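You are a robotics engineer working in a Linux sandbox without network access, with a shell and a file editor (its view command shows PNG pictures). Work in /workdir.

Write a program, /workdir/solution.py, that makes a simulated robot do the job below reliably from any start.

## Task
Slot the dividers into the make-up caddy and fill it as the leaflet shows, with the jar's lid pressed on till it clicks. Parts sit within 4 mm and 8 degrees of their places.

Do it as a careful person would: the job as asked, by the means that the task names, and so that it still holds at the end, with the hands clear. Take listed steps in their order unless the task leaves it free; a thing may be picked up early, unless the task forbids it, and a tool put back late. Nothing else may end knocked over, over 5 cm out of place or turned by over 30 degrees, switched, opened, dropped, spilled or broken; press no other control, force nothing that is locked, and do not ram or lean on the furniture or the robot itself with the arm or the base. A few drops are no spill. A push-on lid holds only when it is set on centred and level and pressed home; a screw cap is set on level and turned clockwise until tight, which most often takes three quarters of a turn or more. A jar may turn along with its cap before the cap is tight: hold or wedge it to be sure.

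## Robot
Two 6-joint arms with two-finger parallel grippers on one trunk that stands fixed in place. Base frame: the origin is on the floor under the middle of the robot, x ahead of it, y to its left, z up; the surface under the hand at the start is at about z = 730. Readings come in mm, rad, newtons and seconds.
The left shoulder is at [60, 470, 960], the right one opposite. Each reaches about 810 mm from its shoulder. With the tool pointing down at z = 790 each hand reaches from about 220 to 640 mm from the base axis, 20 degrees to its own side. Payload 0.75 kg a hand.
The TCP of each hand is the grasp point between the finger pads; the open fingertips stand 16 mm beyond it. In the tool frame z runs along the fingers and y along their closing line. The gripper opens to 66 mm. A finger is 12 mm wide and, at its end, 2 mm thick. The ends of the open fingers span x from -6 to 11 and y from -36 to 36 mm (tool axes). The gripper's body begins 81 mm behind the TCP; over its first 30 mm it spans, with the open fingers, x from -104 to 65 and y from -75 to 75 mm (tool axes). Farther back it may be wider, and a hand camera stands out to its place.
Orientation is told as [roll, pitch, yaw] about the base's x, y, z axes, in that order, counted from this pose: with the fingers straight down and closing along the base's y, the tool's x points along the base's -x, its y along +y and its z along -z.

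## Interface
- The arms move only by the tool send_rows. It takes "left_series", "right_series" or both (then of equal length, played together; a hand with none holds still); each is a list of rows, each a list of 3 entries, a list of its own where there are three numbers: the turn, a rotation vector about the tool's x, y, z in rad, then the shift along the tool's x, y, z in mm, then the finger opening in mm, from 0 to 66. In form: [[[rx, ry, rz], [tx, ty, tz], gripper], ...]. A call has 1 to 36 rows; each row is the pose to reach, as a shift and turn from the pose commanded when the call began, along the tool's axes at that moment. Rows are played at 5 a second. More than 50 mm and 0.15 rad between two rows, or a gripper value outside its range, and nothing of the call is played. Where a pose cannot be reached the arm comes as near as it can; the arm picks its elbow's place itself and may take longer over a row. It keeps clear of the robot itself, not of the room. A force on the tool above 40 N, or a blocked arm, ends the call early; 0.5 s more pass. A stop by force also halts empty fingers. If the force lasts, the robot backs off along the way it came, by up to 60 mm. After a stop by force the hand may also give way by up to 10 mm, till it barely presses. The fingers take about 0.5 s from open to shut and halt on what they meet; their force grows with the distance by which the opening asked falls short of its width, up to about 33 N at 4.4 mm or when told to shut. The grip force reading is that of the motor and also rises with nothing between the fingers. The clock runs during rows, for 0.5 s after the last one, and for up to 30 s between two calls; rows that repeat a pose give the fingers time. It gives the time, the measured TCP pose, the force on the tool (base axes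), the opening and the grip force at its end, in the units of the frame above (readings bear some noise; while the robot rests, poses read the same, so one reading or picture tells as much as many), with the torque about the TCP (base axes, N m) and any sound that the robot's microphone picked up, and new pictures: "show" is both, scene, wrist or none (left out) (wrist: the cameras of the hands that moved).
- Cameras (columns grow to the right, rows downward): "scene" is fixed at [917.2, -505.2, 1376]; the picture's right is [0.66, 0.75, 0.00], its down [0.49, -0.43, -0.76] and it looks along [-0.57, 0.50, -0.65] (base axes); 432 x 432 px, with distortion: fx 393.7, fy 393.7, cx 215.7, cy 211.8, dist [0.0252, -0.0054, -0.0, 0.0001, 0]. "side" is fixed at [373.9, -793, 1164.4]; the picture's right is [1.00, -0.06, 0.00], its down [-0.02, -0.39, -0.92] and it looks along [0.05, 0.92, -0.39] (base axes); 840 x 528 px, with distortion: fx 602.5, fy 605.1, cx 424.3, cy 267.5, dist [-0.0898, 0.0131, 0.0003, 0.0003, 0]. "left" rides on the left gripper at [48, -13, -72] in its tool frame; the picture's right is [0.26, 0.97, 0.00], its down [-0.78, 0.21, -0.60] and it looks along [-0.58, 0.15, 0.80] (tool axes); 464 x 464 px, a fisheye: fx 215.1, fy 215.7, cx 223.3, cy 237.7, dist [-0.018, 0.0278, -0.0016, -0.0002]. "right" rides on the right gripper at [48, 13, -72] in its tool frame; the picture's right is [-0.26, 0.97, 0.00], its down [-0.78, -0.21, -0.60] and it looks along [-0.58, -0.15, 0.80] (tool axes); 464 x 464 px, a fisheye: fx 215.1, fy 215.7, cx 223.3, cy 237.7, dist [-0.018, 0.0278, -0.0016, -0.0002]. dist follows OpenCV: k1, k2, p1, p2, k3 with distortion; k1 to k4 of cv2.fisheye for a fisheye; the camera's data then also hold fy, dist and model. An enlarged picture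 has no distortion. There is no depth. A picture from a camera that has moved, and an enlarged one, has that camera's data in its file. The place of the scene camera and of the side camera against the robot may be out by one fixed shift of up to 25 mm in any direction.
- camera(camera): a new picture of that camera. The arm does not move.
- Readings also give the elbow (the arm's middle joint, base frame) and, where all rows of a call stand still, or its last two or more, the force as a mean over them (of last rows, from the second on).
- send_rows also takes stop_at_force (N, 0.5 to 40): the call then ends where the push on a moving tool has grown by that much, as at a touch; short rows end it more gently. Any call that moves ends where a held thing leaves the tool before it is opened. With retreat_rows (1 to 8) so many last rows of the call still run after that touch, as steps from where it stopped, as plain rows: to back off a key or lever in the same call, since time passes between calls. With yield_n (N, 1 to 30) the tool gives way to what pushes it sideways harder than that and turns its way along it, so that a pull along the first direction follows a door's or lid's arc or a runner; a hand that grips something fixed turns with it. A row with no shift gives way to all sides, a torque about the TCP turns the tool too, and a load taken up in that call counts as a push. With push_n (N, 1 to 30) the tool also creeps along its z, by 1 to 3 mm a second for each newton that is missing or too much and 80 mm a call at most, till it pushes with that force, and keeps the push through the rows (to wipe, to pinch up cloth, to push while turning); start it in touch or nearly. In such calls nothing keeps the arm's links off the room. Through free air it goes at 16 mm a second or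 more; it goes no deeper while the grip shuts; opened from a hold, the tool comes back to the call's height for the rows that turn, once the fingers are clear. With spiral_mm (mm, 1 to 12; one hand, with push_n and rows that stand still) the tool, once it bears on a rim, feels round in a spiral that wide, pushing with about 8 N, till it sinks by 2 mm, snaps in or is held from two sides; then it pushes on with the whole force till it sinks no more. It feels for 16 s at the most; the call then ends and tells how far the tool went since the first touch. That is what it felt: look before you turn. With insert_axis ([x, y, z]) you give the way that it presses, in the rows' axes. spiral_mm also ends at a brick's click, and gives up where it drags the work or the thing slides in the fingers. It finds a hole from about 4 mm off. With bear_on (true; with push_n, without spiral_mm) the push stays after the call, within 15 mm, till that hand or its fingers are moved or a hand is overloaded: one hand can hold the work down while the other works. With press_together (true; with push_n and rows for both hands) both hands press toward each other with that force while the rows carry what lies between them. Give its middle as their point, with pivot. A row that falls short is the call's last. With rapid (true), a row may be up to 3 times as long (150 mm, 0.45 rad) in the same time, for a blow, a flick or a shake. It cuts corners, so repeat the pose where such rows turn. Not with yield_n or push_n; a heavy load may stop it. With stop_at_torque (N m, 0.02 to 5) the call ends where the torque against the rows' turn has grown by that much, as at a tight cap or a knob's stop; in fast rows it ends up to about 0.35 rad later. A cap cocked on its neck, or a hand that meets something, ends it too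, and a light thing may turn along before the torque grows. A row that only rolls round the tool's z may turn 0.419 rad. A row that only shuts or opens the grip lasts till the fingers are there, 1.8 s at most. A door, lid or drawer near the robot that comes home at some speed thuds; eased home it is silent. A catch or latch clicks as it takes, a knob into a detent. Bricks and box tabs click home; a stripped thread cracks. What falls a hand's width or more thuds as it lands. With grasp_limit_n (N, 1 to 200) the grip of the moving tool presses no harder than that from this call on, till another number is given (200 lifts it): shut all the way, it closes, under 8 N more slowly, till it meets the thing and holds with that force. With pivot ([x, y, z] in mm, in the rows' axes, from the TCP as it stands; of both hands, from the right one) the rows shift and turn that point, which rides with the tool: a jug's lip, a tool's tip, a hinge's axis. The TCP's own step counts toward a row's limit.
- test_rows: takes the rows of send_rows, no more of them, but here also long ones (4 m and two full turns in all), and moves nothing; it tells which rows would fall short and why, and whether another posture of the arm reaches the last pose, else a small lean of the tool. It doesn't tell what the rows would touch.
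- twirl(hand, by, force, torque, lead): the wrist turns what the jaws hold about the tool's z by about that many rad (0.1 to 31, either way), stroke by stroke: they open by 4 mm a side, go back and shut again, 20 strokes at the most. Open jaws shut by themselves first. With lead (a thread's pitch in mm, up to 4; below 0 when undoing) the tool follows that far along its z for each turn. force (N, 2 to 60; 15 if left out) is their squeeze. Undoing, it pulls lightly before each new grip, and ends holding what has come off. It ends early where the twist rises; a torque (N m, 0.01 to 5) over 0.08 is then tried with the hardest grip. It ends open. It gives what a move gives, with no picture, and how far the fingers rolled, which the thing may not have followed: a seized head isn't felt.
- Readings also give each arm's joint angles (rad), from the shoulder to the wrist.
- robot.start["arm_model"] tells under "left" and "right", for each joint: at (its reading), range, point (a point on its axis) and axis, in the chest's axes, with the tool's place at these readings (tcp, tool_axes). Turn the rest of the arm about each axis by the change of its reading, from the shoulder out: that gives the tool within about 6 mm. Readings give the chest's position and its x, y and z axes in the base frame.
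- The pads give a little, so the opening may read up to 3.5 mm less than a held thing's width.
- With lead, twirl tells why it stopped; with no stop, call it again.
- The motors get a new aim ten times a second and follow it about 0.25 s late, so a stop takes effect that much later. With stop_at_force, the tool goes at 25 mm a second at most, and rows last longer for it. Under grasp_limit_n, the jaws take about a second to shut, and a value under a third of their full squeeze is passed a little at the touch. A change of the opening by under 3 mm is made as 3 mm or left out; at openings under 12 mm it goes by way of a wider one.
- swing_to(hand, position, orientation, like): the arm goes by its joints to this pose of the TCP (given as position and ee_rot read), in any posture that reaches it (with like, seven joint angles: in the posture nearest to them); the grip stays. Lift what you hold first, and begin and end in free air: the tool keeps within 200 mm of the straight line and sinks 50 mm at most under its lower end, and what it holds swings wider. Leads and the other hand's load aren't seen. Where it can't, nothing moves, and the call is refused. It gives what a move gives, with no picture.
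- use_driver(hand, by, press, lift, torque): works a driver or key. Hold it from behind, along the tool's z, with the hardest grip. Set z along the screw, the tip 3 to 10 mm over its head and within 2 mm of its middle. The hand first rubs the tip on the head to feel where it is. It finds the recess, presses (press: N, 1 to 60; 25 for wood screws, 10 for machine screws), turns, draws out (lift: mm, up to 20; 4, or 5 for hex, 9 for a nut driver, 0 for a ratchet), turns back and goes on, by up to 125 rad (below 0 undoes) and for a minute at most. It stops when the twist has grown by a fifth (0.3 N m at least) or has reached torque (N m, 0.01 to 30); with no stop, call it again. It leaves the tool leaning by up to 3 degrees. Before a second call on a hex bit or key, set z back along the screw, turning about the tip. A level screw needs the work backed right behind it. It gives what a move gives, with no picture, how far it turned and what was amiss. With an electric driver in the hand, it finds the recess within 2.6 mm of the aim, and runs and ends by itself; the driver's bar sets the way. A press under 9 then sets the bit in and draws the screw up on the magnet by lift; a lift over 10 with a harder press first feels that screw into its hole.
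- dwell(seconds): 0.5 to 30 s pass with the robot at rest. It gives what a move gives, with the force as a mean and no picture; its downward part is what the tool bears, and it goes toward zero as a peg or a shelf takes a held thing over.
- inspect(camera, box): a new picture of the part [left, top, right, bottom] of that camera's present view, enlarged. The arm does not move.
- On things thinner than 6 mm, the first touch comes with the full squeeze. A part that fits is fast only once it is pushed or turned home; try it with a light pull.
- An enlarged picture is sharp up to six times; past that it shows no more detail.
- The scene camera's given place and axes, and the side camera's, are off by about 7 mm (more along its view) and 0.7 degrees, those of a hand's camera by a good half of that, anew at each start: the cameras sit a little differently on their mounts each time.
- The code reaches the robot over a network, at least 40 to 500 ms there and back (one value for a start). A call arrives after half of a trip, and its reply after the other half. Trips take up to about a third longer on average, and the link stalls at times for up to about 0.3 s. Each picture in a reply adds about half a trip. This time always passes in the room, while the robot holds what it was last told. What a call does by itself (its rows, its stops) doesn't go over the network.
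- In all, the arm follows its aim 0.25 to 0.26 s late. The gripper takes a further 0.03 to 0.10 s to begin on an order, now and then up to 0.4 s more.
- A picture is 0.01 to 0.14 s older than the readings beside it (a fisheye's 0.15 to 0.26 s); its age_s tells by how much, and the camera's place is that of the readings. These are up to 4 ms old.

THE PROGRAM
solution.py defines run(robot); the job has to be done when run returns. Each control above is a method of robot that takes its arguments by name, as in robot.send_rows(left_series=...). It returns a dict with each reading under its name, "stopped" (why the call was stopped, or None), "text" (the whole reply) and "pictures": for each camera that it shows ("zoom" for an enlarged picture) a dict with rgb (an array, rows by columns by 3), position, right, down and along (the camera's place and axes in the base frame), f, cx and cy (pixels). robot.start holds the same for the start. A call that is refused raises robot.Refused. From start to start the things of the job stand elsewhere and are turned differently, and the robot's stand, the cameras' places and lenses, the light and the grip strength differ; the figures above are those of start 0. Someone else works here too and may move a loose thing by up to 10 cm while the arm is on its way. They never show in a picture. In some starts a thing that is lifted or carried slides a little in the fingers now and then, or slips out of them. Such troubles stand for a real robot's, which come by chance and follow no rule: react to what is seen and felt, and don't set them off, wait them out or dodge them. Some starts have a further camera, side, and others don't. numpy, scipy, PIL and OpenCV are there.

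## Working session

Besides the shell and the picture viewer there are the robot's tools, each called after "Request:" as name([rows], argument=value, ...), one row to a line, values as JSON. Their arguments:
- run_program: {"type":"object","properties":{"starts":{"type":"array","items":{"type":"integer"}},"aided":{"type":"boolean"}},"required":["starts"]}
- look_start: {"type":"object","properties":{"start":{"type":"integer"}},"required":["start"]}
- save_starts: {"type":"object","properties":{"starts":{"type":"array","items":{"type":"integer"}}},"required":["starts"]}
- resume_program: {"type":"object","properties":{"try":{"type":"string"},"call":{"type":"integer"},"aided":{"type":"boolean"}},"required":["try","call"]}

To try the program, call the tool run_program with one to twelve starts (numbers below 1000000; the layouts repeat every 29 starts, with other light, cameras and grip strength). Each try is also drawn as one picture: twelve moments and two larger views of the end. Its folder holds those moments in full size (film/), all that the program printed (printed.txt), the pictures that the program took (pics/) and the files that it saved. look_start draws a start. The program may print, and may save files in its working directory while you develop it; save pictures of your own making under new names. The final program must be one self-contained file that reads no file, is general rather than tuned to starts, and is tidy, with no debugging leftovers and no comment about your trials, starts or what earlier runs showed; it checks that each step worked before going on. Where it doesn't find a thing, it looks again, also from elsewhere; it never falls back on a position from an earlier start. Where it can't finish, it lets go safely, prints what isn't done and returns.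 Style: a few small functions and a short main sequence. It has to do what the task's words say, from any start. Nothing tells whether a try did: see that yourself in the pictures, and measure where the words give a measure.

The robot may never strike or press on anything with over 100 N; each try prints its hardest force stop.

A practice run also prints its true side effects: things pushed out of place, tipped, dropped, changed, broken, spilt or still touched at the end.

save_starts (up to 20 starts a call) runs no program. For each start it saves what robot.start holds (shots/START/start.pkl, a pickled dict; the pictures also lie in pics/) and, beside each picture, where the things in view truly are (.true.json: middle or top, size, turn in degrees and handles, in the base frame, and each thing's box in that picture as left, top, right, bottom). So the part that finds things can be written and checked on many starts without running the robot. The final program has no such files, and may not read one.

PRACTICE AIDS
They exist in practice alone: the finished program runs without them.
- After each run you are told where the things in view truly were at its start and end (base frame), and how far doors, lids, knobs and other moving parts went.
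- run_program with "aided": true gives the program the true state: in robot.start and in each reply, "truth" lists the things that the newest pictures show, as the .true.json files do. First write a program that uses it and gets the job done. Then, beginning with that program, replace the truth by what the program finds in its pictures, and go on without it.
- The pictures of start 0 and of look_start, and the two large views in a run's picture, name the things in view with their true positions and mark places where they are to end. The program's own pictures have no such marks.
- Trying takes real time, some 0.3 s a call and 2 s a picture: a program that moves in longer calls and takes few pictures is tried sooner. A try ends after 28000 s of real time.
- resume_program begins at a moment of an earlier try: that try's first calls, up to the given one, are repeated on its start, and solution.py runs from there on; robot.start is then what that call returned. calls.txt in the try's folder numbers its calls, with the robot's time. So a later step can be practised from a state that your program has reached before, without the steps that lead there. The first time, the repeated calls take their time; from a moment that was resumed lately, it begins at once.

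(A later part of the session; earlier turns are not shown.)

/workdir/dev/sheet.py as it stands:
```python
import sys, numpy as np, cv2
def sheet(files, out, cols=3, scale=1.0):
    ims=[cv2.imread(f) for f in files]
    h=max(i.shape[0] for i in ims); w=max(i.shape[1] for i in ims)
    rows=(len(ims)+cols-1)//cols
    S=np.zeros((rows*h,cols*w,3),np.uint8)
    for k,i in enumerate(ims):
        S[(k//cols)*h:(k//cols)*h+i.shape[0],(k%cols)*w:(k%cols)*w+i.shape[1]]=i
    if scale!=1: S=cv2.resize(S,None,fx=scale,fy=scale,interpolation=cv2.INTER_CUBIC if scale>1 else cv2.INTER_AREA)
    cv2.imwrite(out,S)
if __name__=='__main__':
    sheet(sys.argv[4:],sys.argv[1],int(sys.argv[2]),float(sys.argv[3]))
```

View /workdir/view/a.png

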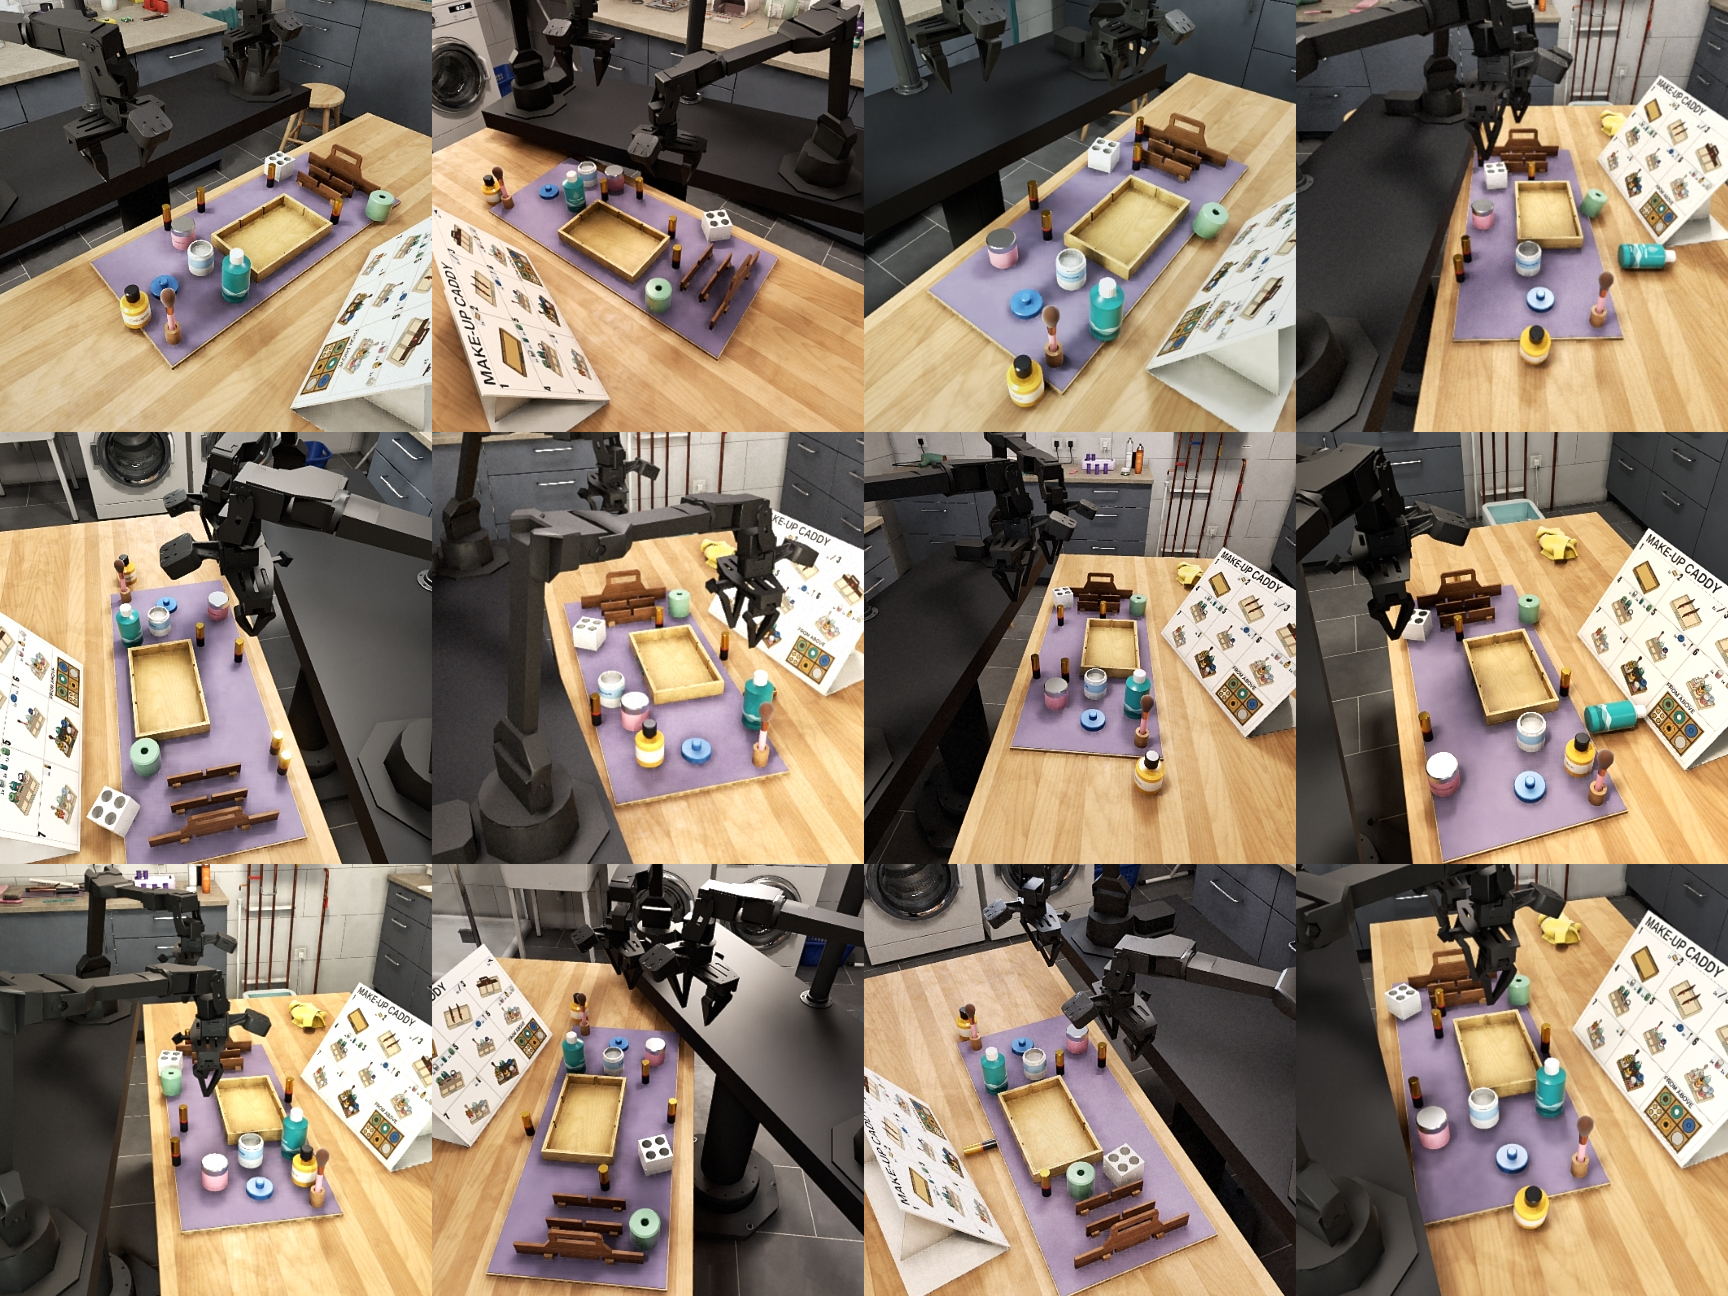

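```bash
cd /workdir; cat > dev/truth.py <<'E'
import json,pickle,glob,numpy as np
def things(s):
    out=[]
    for f in sorted(glob.glob(f'/workdir/shots/{s}/pics/*.true.json')):
        for t in json.load(open(f))['things']:
            if not any(o['name']==t['name'] and o['centre']==t['centre'] for o in out): out.append(t)
    return out
def start(s): return pickle.load(open(f'/workdir/shots/{s}/start.pkl','rb'))
E
python3 - <<'E'
import sys; sys.path.insert(0,'/workdir/dev')
from truth import *
names=set()
for s in range(0,40):
    T=things(s)
    names|={t['name'] for t in T}
    tr=[t for t in T if t['name']=='caddy tray']
    print(s,len(T), 'tray',[(t['centre'],t['yaw']) for t in tr],'board',[(t['centre'],t['yaw']) for t in T if 'board' in t['name']])
    for t in T:
        if (t['tilt']!=0 or t['foot_top_z'][0]!=740) and 'board' not in t['name']:
            print('      ',t['name'],t['centre'],'yaw',t['yaw'],'tilt',t['tilt'],t['foot_top_z'], {k:v for k,v in t.items() if k not in('name','centre','yaw','tilt','foot_top_z','size','box')})
print(names)
E
```

```text
0 16 tray [] board [([469.0, 35.0, 752.0], -93.0)]
1 16 tray [([437.0, 38.0, 756.0], -101.0)] board []
       cologne bottle [430.0, -355.0, 772.0] yaw -5.0 tilt 0 [730.0, 814.0] {}
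2 16 tray [([492.0, 88.0, 756.0], -82.0)] board []
       brush stand [609.0, 205.0, 764.0] yaw -87.0 tilt 15 [729.0, 799.0] {}
       cologne bottle [614.0, -284.0, 772.0] yaw -3.0 tilt 0 [730.0, 814.0] {}
3 16 tray [([410.0, 48.0, 756.0], -84.0)] board []
       brush stand [535.0, 86.0, 765.0] yaw -3.0 tilt 18 [728.0, 801.0] {}
       toner bottle [639.0, -94.0, 756.0] yaw -85.0 tilt 90 [725.0, 788.0] {}
       cologne bottle [395.0, -345.0, 776.0] yaw 66.0 tilt 12 [727.0, 825.0] {}
4 16 tray [] board [([443.0, 167.0, 752.0], -87.0)]
       lipstick holder [597.0, 432.0, 764.0] yaw 145.0 tilt 13 [730.0, 798.0] {}
       cologne bottle [574.0, -246.0, 772.0] yaw 178.0 tilt 0 [730.0, 814.0] {}
5 16 tray [([444.0, -48.0, 756.0], -96.0)] board []
       gold lipstick [573.0, -43.0, 765.0] yaw 154.0 tilt 0 [730.0, 800.0] {}
       gold lipstick [580.0, -201.0, 740.0] yaw -95.0 tilt 90 [728.0, 752.0] {}
6 16 tray [] board [([443.0, 75.0, 752.0], -86.0)]
       cologne bottle [596.0, -327.0, 772.0] yaw -75.0 tilt 0 [730.0, 814.0] {}
7 16 tray [] board [([495.0, -39.0, 752.0], -99.0)]
       gold lipstick [568.0, 359.0, 740.0] yaw 167.0 tilt 90 [728.0, 752.0] {}
       toner bottle [687.0, -249.0, 756.0] yaw 77.0 tilt 90 [725.0, 788.0] {}
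8 16 tray [] board [([440.0, 29.0, 752.0], -85.0)]
9 16 tray [([514.0, 44.0, 756.0], -122.0)] board []
       gold lipstick [646.0, 13.0, 765.0] yaw 38.0 tilt 0 [730.0, 800.0] {}
       cologne bottle [383.0, -358.0, 772.0] yaw -113.0 tilt 0 [730.0, 814.0] {}
10 16 tray [] board [([417.0, 33.0, 752.0], -92.0)]
       gold lipstick [612.0, 12.0, 740.0] yaw 84.0 tilt 90 [728.0, 752.0] {}
       cologne bottle [523.0, -362.0, 772.0] yaw 0.0 tilt 0 [730.0, 814.0] {}
11 16 tray [([410.0, -76.0, 756.0], -96.0)] board []
       cologne bottle [339.0, -459.0, 776.0] yaw 121.0 tilt 13 [727.0, 825.0] {}
12 16 tray [] board [([439.0, -43.0, 752.0], -95.0)]
       gold lipstick [656.0, 192.0, 740.0] yaw 82.0 tilt 90 [728.0, 752.0] {}
       gold lipstick [623.0, 45.0, 765.0] yaw 74.0 tilt 0 [730.0, 800.0] {}
       gold lipstick [633.0, -73.0, 740.0] yaw 82.0 tilt 90 [728.0, 752.0] {}
       cologne bottle [540.0, -449.0, 772.0] yaw 88.0 tilt 0 [730.0, 814.0] {}
13 16 tray [] board [([448.0, -71.0, 752.0], -93.0)]
       gold lipstick [278.0, -51.0, 765.0] yaw -173.0 tilt 0 [730.0, 800.0] {}
       gold lipstick [649.0, -134.0, 740.0] yaw 87.0 tilt 90 [726.0, 754.0] {}
       cologne bottle [445.0, -462.0, 772.0] yaw 27.0 tilt 0 [730.0, 814.0] {}
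14 16 tray [] board [([428.0, 70.0, 752.0], -92.0)]
       cologne bottle [452.0, -318.0, 776.0] yaw 53.0 tilt 13 [727.0, 825.0] {}
15 16 tray [([422.0, 74.0, 756.0], -86.0)] board []
       gold lipstick [549.0, 78.0, 765.0] yaw 128.0 tilt 0 [730.0, 800.0] {}
       brush stand [529.0, 314.0, 766.0] yaw -84.0 tilt 21 [729.0, 802.0] {}
16 16 tray [] board [([483.0, -105.0, 752.0], -105.0)]
       brush stand [512.0, 274.0, 764.0] yaw 161.0 tilt 17 [729.0, 800.0] {}
       cologne bottle [456.0, -500.0, 772.0] yaw 156.0 tilt 0 [730.0, 814.0] {}
17 16 tray [([377.0, -50.0, 756.0], -90.0)] board []
18 16 tray [([427.0, 36.0, 756.0], -80.0)] board []
       lipstick holder [357.0, 404.0, 763.0] yaw -85.0 tilt 14 [730.0, 796.0] {}
       gold lipstick [558.0, 211.0, 740.0] yaw 99.0 tilt 90 [726.0, 754.0] {}
       toner bottle [632.0, -123.0, 756.0] yaw 92.0 tilt 90 [725.0, 788.0] {}
19 16 tray [] board [([436.0, -15.0, 752.0], -123.0)]
       brush stand [686.0, 52.0, 764.0] yaw 61.0 tilt 16 [729.0, 799.0] {}
       toner bottle [539.0, -317.0, 756.0] yaw -119.0 tilt 90 [725.0, 788.0] {}
       cologne bottle [236.0, -342.0, 777.0] yaw 88.0 tilt 15 [727.0, 826.0] {}
20 16 tray [([421.0, 50.0, 756.0], -87.0)] board []
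       toner bottle [601.0, -34.0, 757.0] yaw -81.0 tilt 89 [723.0, 792.0] {}
21 16 tray [] board [([482.0, -109.0, 752.0], -98.0)]
       gold lipstick [661.0, -101.0, 765.0] yaw 57.0 tilt 0 [730.0, 800.0] {}
       toner bottle [690.0, -302.0, 777.0] yaw 90.0 tilt 67 [724.0, 829.0] {}
22 16 tray [] board [([445.0, -3.0, 752.0], -94.0)]
23 16 tray [([428.0, 50.0, 756.0], -86.0)] board []
       brush stand [555.0, 194.0, 763.0] yaw 62.0 tilt 13 [727.0, 799.0] {}
       cologne bottle [556.0, -329.0, 772.0] yaw 165.0 tilt 0 [730.0, 814.0] {}
24 16 tray [([443.0, -35.0, 756.0], -88.0)] board []
       lipstick holder [576.0, 26.0, 762.0] yaw 18.0 tilt 11 [730.0, 795.0] {}
       brush stand [563.0, 142.0, 765.0] yaw 73.0 tilt 20 [727.0, 804.0] {}
       cologne bottle [422.0, -415.0, 777.0] yaw 123.0 tilt 18 [726.0, 828.0] {}
25 16 tray [] board [([464.0, 64.0, 752.0], -97.0)]
       brush stand [660.0, 258.0, 765.0] yaw 60.0 tilt 19 [727.0, 803.0] {}
       cologne bottle [504.0, -343.0, 772.0] yaw 141.0 tilt 0 [730.0, 814.0] {}
26 16 tray [([449.0, -13.0, 756.0], -105.0)] board []
       gold lipstick [574.0, -156.0, 740.0] yaw 75.0 tilt 90 [728.0, 752.0] {}
27 16 tray [([411.0, 46.0, 756.0], -88.0)] board []
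       gold lipstick [430.0, 448.0, 740.0] yaw 2.0 tilt 90 [728.0, 752.0] {}
       cologne bottle [434.0, -356.0, 772.0] yaw -50.0 tilt 0 [730.0, 814.0] {}
28 16 tray [] board [([394.0, 35.0, 752.0], -93.0)]
       gold lipstick [600.0, 257.0, 742.0] yaw -79.0 tilt 86 [728.0, 757.0] {}
29 16 tray [] board [([469.0, 35.0, 752.0], -93.0)]
30 16 tray [] board [([393.0, 47.0, 752.0], -101.0)]
       cologne bottle [430.0, -355.0, 772.0] yaw -5.0 tilt 0 [730.0, 814.0] {}
31 16 tray [([492.0, 88.0, 756.0], -82.0)] board []
       brush stand [609.0, 205.0, 764.0] yaw -87.0 tilt 15 [729.0, 799.0] {}
       cologne bottle [614.0, -284.0, 772.0] yaw -3.0 tilt 0 [730.0, 814.0] {}
32 16 tray [([410.0, 48.0, 756.0], -84.0)] board []
       brush stand [535.0, 86.0, 765.0] yaw -3.0 tilt 18 [728.0, 801.0] {}
       toner bottle [639.0, -94.0, 756.0] yaw -85.0 tilt 90 [725.0, 788.0] {}
       cologne bottle [395.0, -345.0, 776.0] yaw 66.0 tilt 12 [727.0, 825.0] {}
33 16 tray [([488.0, 170.0, 756.0], -87.0)] board []
       lipstick holder [597.0, 432.0, 764.0] yaw 145.0 tilt 13 [730.0, 798.0] {}
       cologne bottle [574.0, -246.0, 772.0] yaw 178.0 tilt 0 [730.0, 814.0] {}
34 16 tray [] board [([399.0, -44.0, 752.0], -96.0)]
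       gold lipstick [573.0, -43.0, 765.0] yaw 154.0 tilt 0 [730.0, 800.0] {}
       gold lipstick [580.0, -201.0, 740.0] yaw -95.0 tilt 90 [728.0, 752.0] {}
35 16 tray [] board [([443.0, 75.0, 752.0], -86.0)]
       cologne bottle [596.0, -327.0, 772.0] yaw -75.0 tilt 0 [730.0, 814.0] {}
36 16 tray [] board [([495.0, -38.0, 752.0], -99.0)]
       gold lipstick [568.0, 359.0, 740.0] yaw 167.0 tilt 90 [728.0, 752.0] {}
       toner bottle [687.0, -249.0, 756.0] yaw 77.0 tilt 90 [725.0, 788.0] {}
37 16 tray [([484.0, 33.0, 756.0], -85.0)] board []
38 16 tray [] board [([476.0, 68.0, 752.0], -122.0)]
       gold lipstick [646.0, 13.0, 765.0] yaw 38.0 tilt 0 [730.0, 800.0] {}
       cologne bottle [383.0, -358.0, 772.0] yaw -113.0 tilt 0 [730.0, 814.0] {}
39 16 tray [] board [([417.0, 33.0, 752.0], -92.0)]
       gold lipstick [612.0, 12.0, 740.0] yaw 84.0 tilt 90 [728.0, 752.0] {}
       cologne bottle [523.0, -362.0, 772.0] yaw 0.0 tilt 0 [730.0, 814.0] {}
{'toner bottle', 'caddy tray', 'brush stand', 'cotton pad jar', 'cold cream jar', 'blusher brush', 'lipstick holder', 'handle divider', 'cologne bottle', 'jar lid', 'purple work board', 'short divider', 'gold lipstick'}
```

```bash
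cd /workdir; cat > solution.py <<'E'
import numpy as np
from PIL import Image
def run(robot):
    print(robot.start.keys())
    r=robot.inspect(camera='side', box=[570,110,840,420]); print(r['text'])
    r=robot.inspect(camera='side', box=[660,300,800,420]); print(r['text'])
    r=robot.inspect(camera='side', box=[340,170,560,300]); print(r['text'])
    r=robot.inspect(camera='right', box=[260,260,400,400]); print(r['text'])
    r=robot.inspect(camera='left', box=[80,260,220,400]); print(r['text'])
    r=robot.inspect(camera='scene', box=[200,140,400,290]); print(r['text'])
    for k,p in r['pictures'].items(): print(k,{a:(b.shape if hasattr(b,'shape') and b.ndim>1 else b) for a,b in p.items()})
E
```

```text
(no output)
```

Request:
run_program(starts=[0], aided=true)

```text
start 0: the program ran to its end; ended at 1 s after 6 calls; force stops 0; side effects: none; picture: runs/003_start0/film.png
truly, at the start (base frame, mm): short divider middle [482.0, 302.0, 758.0], turned -3.0 degrees; short divider middle [480.0, 252.0, 758.0], turned -3.0 degrees; handle divider middle [485.0, 352.0, 788.0], turned -3.0 degrees; lipstick holder middle [351.0, 246.0, 766.0], turned -2.0 degrees; gold lipstick middle [374.0, 184.0, 775.0], turned 72.0 degrees; gold lipstick middle [579.0, 187.0, 775.0], turned -180.0 degrees; gold lipstick middle [324.0, -125.0, 775.0], turned 179.0 degrees; gold lipstick middle [327.0, -23.0, 775.0], turned -175.0 degrees; brush stand middle [632.0, 291.0, 768.0], turned 116.0 degrees; blusher brush middle [569.0, -296.0, 807.0], turned -93.0 degrees; cotton pad jar middle [471.0, -146.0, 769.0], turned -93.0 degrees; toner bottle middle [571.0, -140.0, 799.0], turned -93.0 degrees; cologne bottle middle [486.0, -320.0, 782.0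], turned 75.0 degrees; cold cream jar middle [386.0, -126.0, 769.0], turned 6.0 degrees; jar lid middle [466.0, -241.0, 753.0], turned -93.0 degrees; purple work board middle [469.0, 35.0, 752.0], turned -93.0 degrees
truly, at the end (base frame, mm): short divider middle [482.0, 302.0, 758.0], turned -3.0 degrees; short divider middle [480.0, 252.0, 758.0], turned -3.0 degrees; handle divider middle [485.0, 352.0, 788.0], turned -3.0 degrees; lipstick holder middle [351.0, 246.0, 766.0], turned -2.0 degrees; gold lipstick middle [374.0, 184.0, 775.0], turned 72.0 degrees; gold lipstick middle [579.0, 187.0, 775.0], turned -180.0 degrees; gold lipstick middle [324.0, -125.0, 775.0], turned 179.0 degrees; gold lipstick middle [327.0, -23.0, 775.0], turned -175.0 degrees; brush stand middle [632.0, 291.0, 768.0], turned 116.0 degrees; blusher brush middle [569.0, -296.0, 807.0], turned -93.0 degrees; cotton pad jar middle [471.0, -146.0, 769.0], turned -93.0 degrees; toner bottle middle [571.0, -140.0, 799.0], turned -93.0 degrees; cologne bottle middle [486.0, -320.0, 782.0], turned 75.0 degrees; cold cream jar middle [386.0, -126.0, 769.0], turned 6.0 degrees; jar lid middle [466.0, -241.0, 753.0], turned -93.0 degrees; purple work board middle [469.0, 35.0, 752.0], turned -93.0 degrees
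dict_keys(['stopped', 'text', 'time_s', 'left_position', 'left_ee_rot', 'left_force', 'left_ft_torque', 'left_opening', 'left_gripper_force', 'left_joint angles', 'left_elbow', 'right_position', 'right_ee_rot', 'right_force', 'right_ft_torque', 'right_opening', 'right_gripper_force', 'right_joint angles', 'right_elbow', 'chest position', 'chest axes', 'truth', 'pictures', 'arm_model'])
1.62 times; it has an f, cx and cy of its own
4.19 times; it has an f, cx and cy of its own
3.80 times; it has an f, cx and cy of its own
1.71 times; it has an f, cx and cy of its own
2.04 times; it has an f, cx and cy of its own
2.17 times; it has an f, cx and cy of its own
zoom {'position': array([ 917.2, -505.2, 1376. ]), 'right': array([0.6624, 0.7491, 0.    ]), 'down': array([ 0.4856, -0.4294, -0.7614]), 'along': array([-0.5704,  0.5044, -0.6482]), 'f': 854.3, 'cx': 34.0, 'cy': 208.9, 'age_s': 0.043, 'rgb': (432, 432, 3)}
```

```bash
cd /workdir; ls -R runs | head -40; cat runs/003_start0/calls.txt; python3 dev/sheet.py view/a.png 2 1 $(ls runs/003_start0/pics/*zoom*.png | head -3)
```

```text
runs:
003_start0

runs/003_start0:
calls.txt
film
film.png
pics
printed.txt
solution.py

runs/003_start0/film:
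00_0s.png
01_0s.png
02_0s.png
03_0s.png
04_0s.png
05_0s.png
06_1s.png
07_1s.png
08_1s.png
09_1s.png
10_1s.png
11_1s.png

runs/003_start0/pics:
000_left.json
000_left.png
000_right.json
000_right.png
000_scene.json
000_scene.png
000_side.json
000_side.png
001_zoom.json
001_zoom.png
002_zoom.json
002_zoom.png
003_zoom.json
003_zoom.png
1 0.1 s inspect
2 0.3 s inspect
3 0.5 s inspect
4 0.8 s inspect
5 1.0 s inspect
6 1.2 s inspect
```

View /workdir/runs/003_start0/film.png

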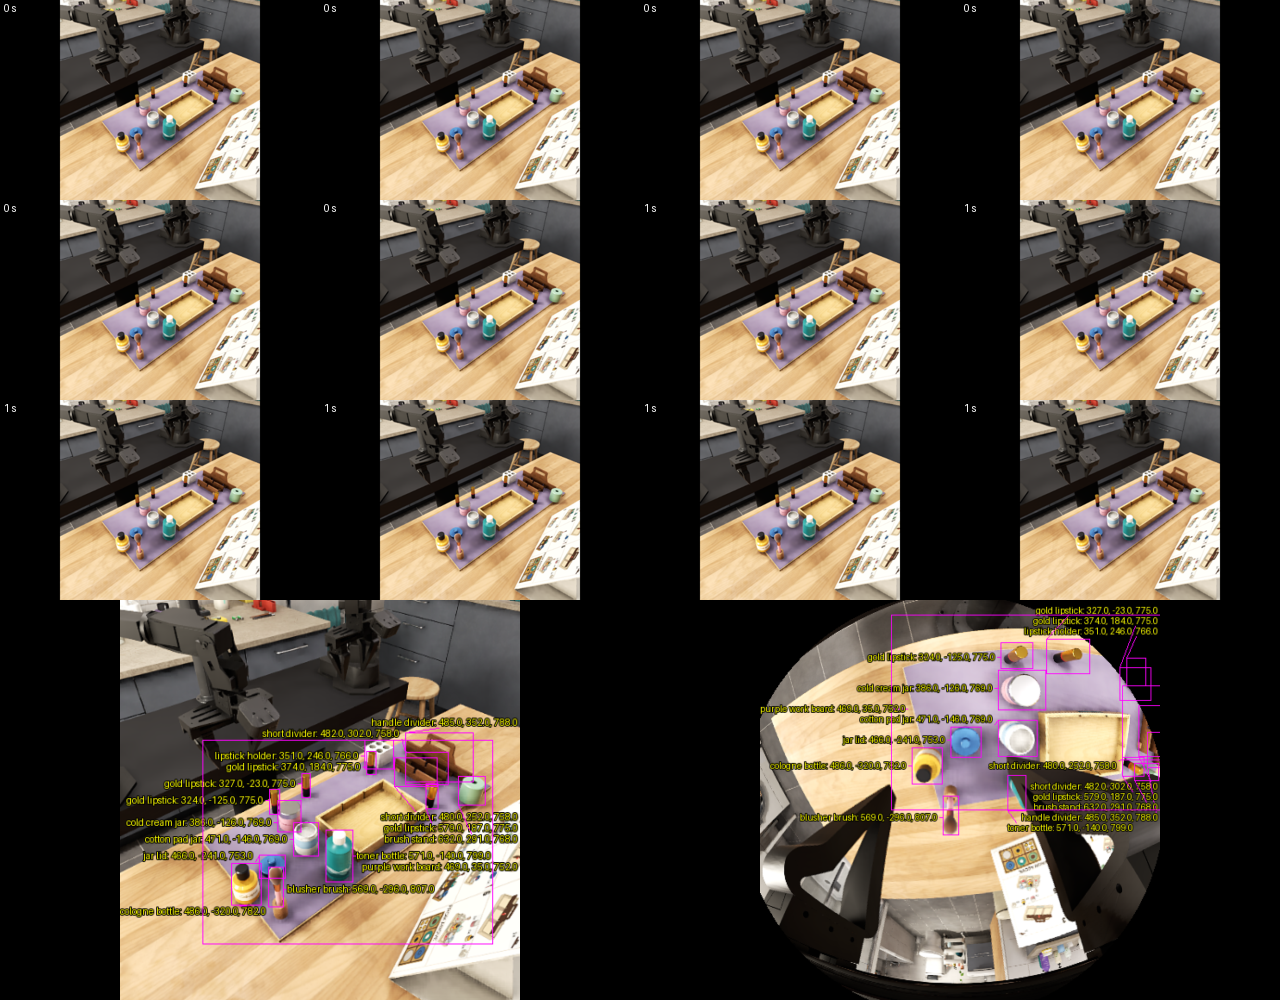

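View /workdir/view/a.png

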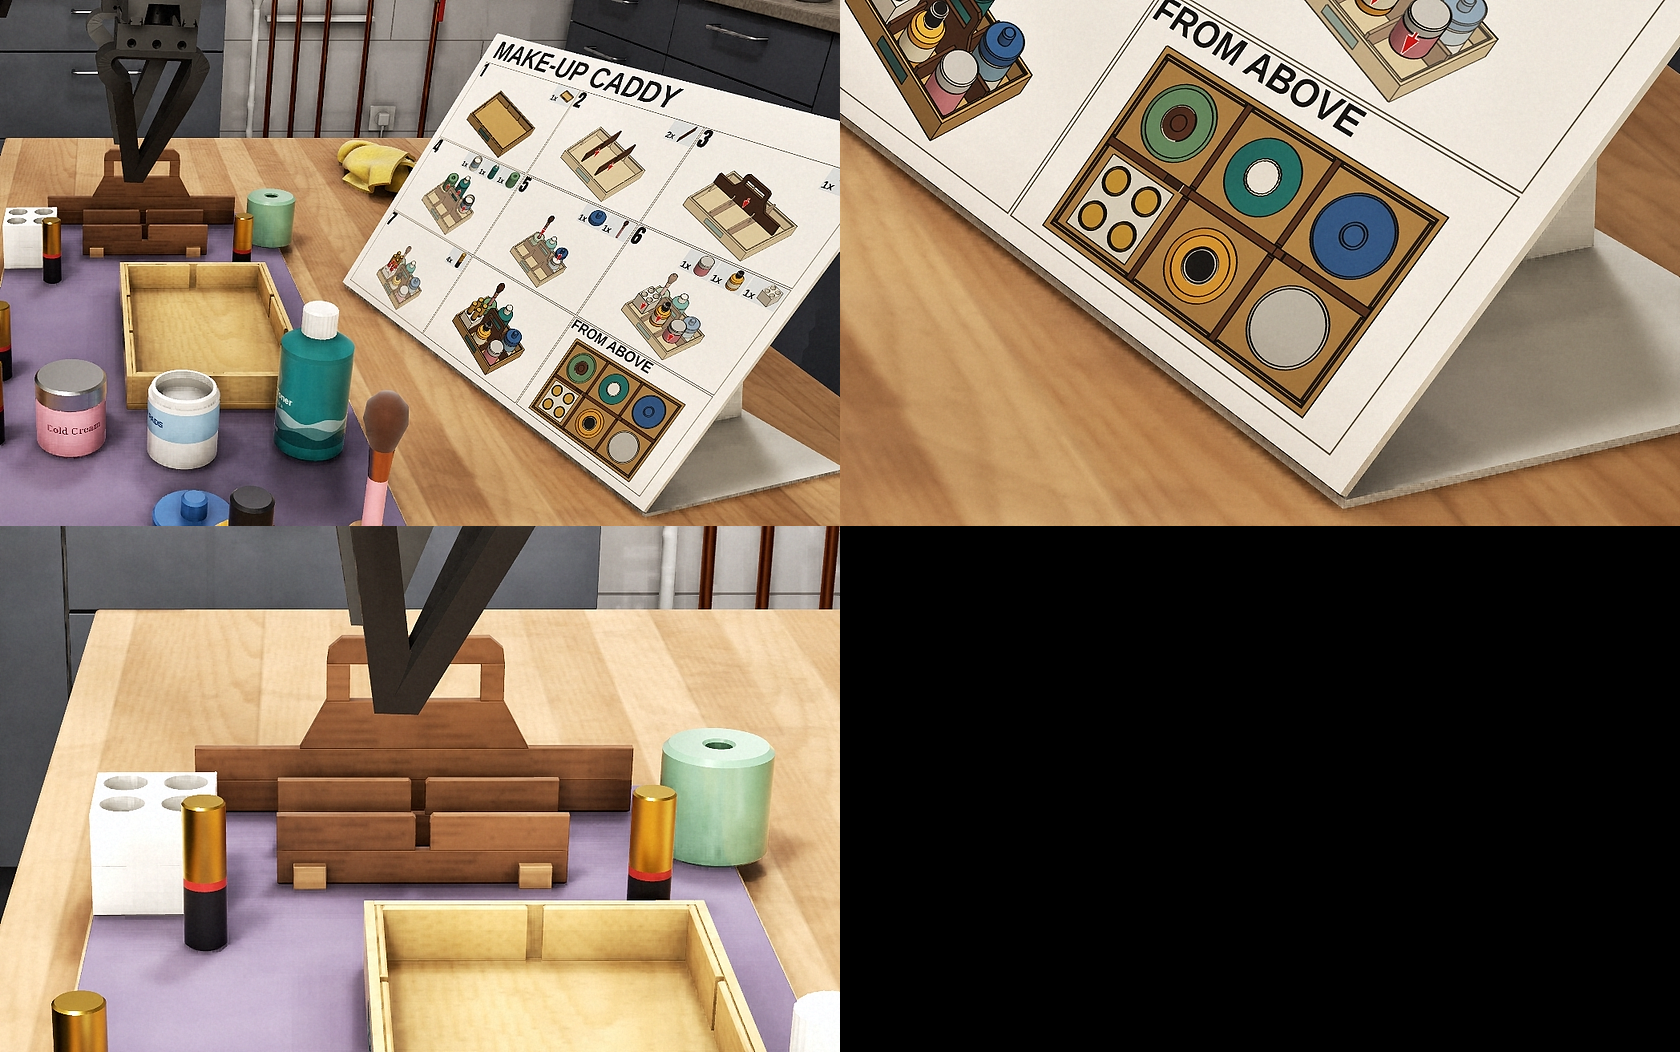

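```bash
cd /workdir; ls runs/003_start0/pics; cat runs/003_start0/pics/001_zoom.json; python3 dev/sheet.py view/b.png 3 1.3 $(ls runs/003_start0/pics/*zoom*.png | tail -3)
```

```text
000_left.json
000_left.png
000_right.json
000_right.png
000_scene.json
000_scene.png
000_side.json
000_side.png
001_zoom.json
001_zoom.png
002_zoom.json
002_zoom.png
003_zoom.json
003_zoom.png
004_zoom.json
004_zoom.png
005_zoom.json
005_zoom.png
006_zoom.json
006_zoom.png
{"position": [373.9, -793.0, 1164.4], "right": [0.9984, -0.0565, 0.0], "down": [-0.0219, -0.3876, -0.9216], "along": [0.0521, 0.9201, -0.3882], "f": 976.4, "cx": 101.6, "cy": 267.3, "age_s": 0.053}
```

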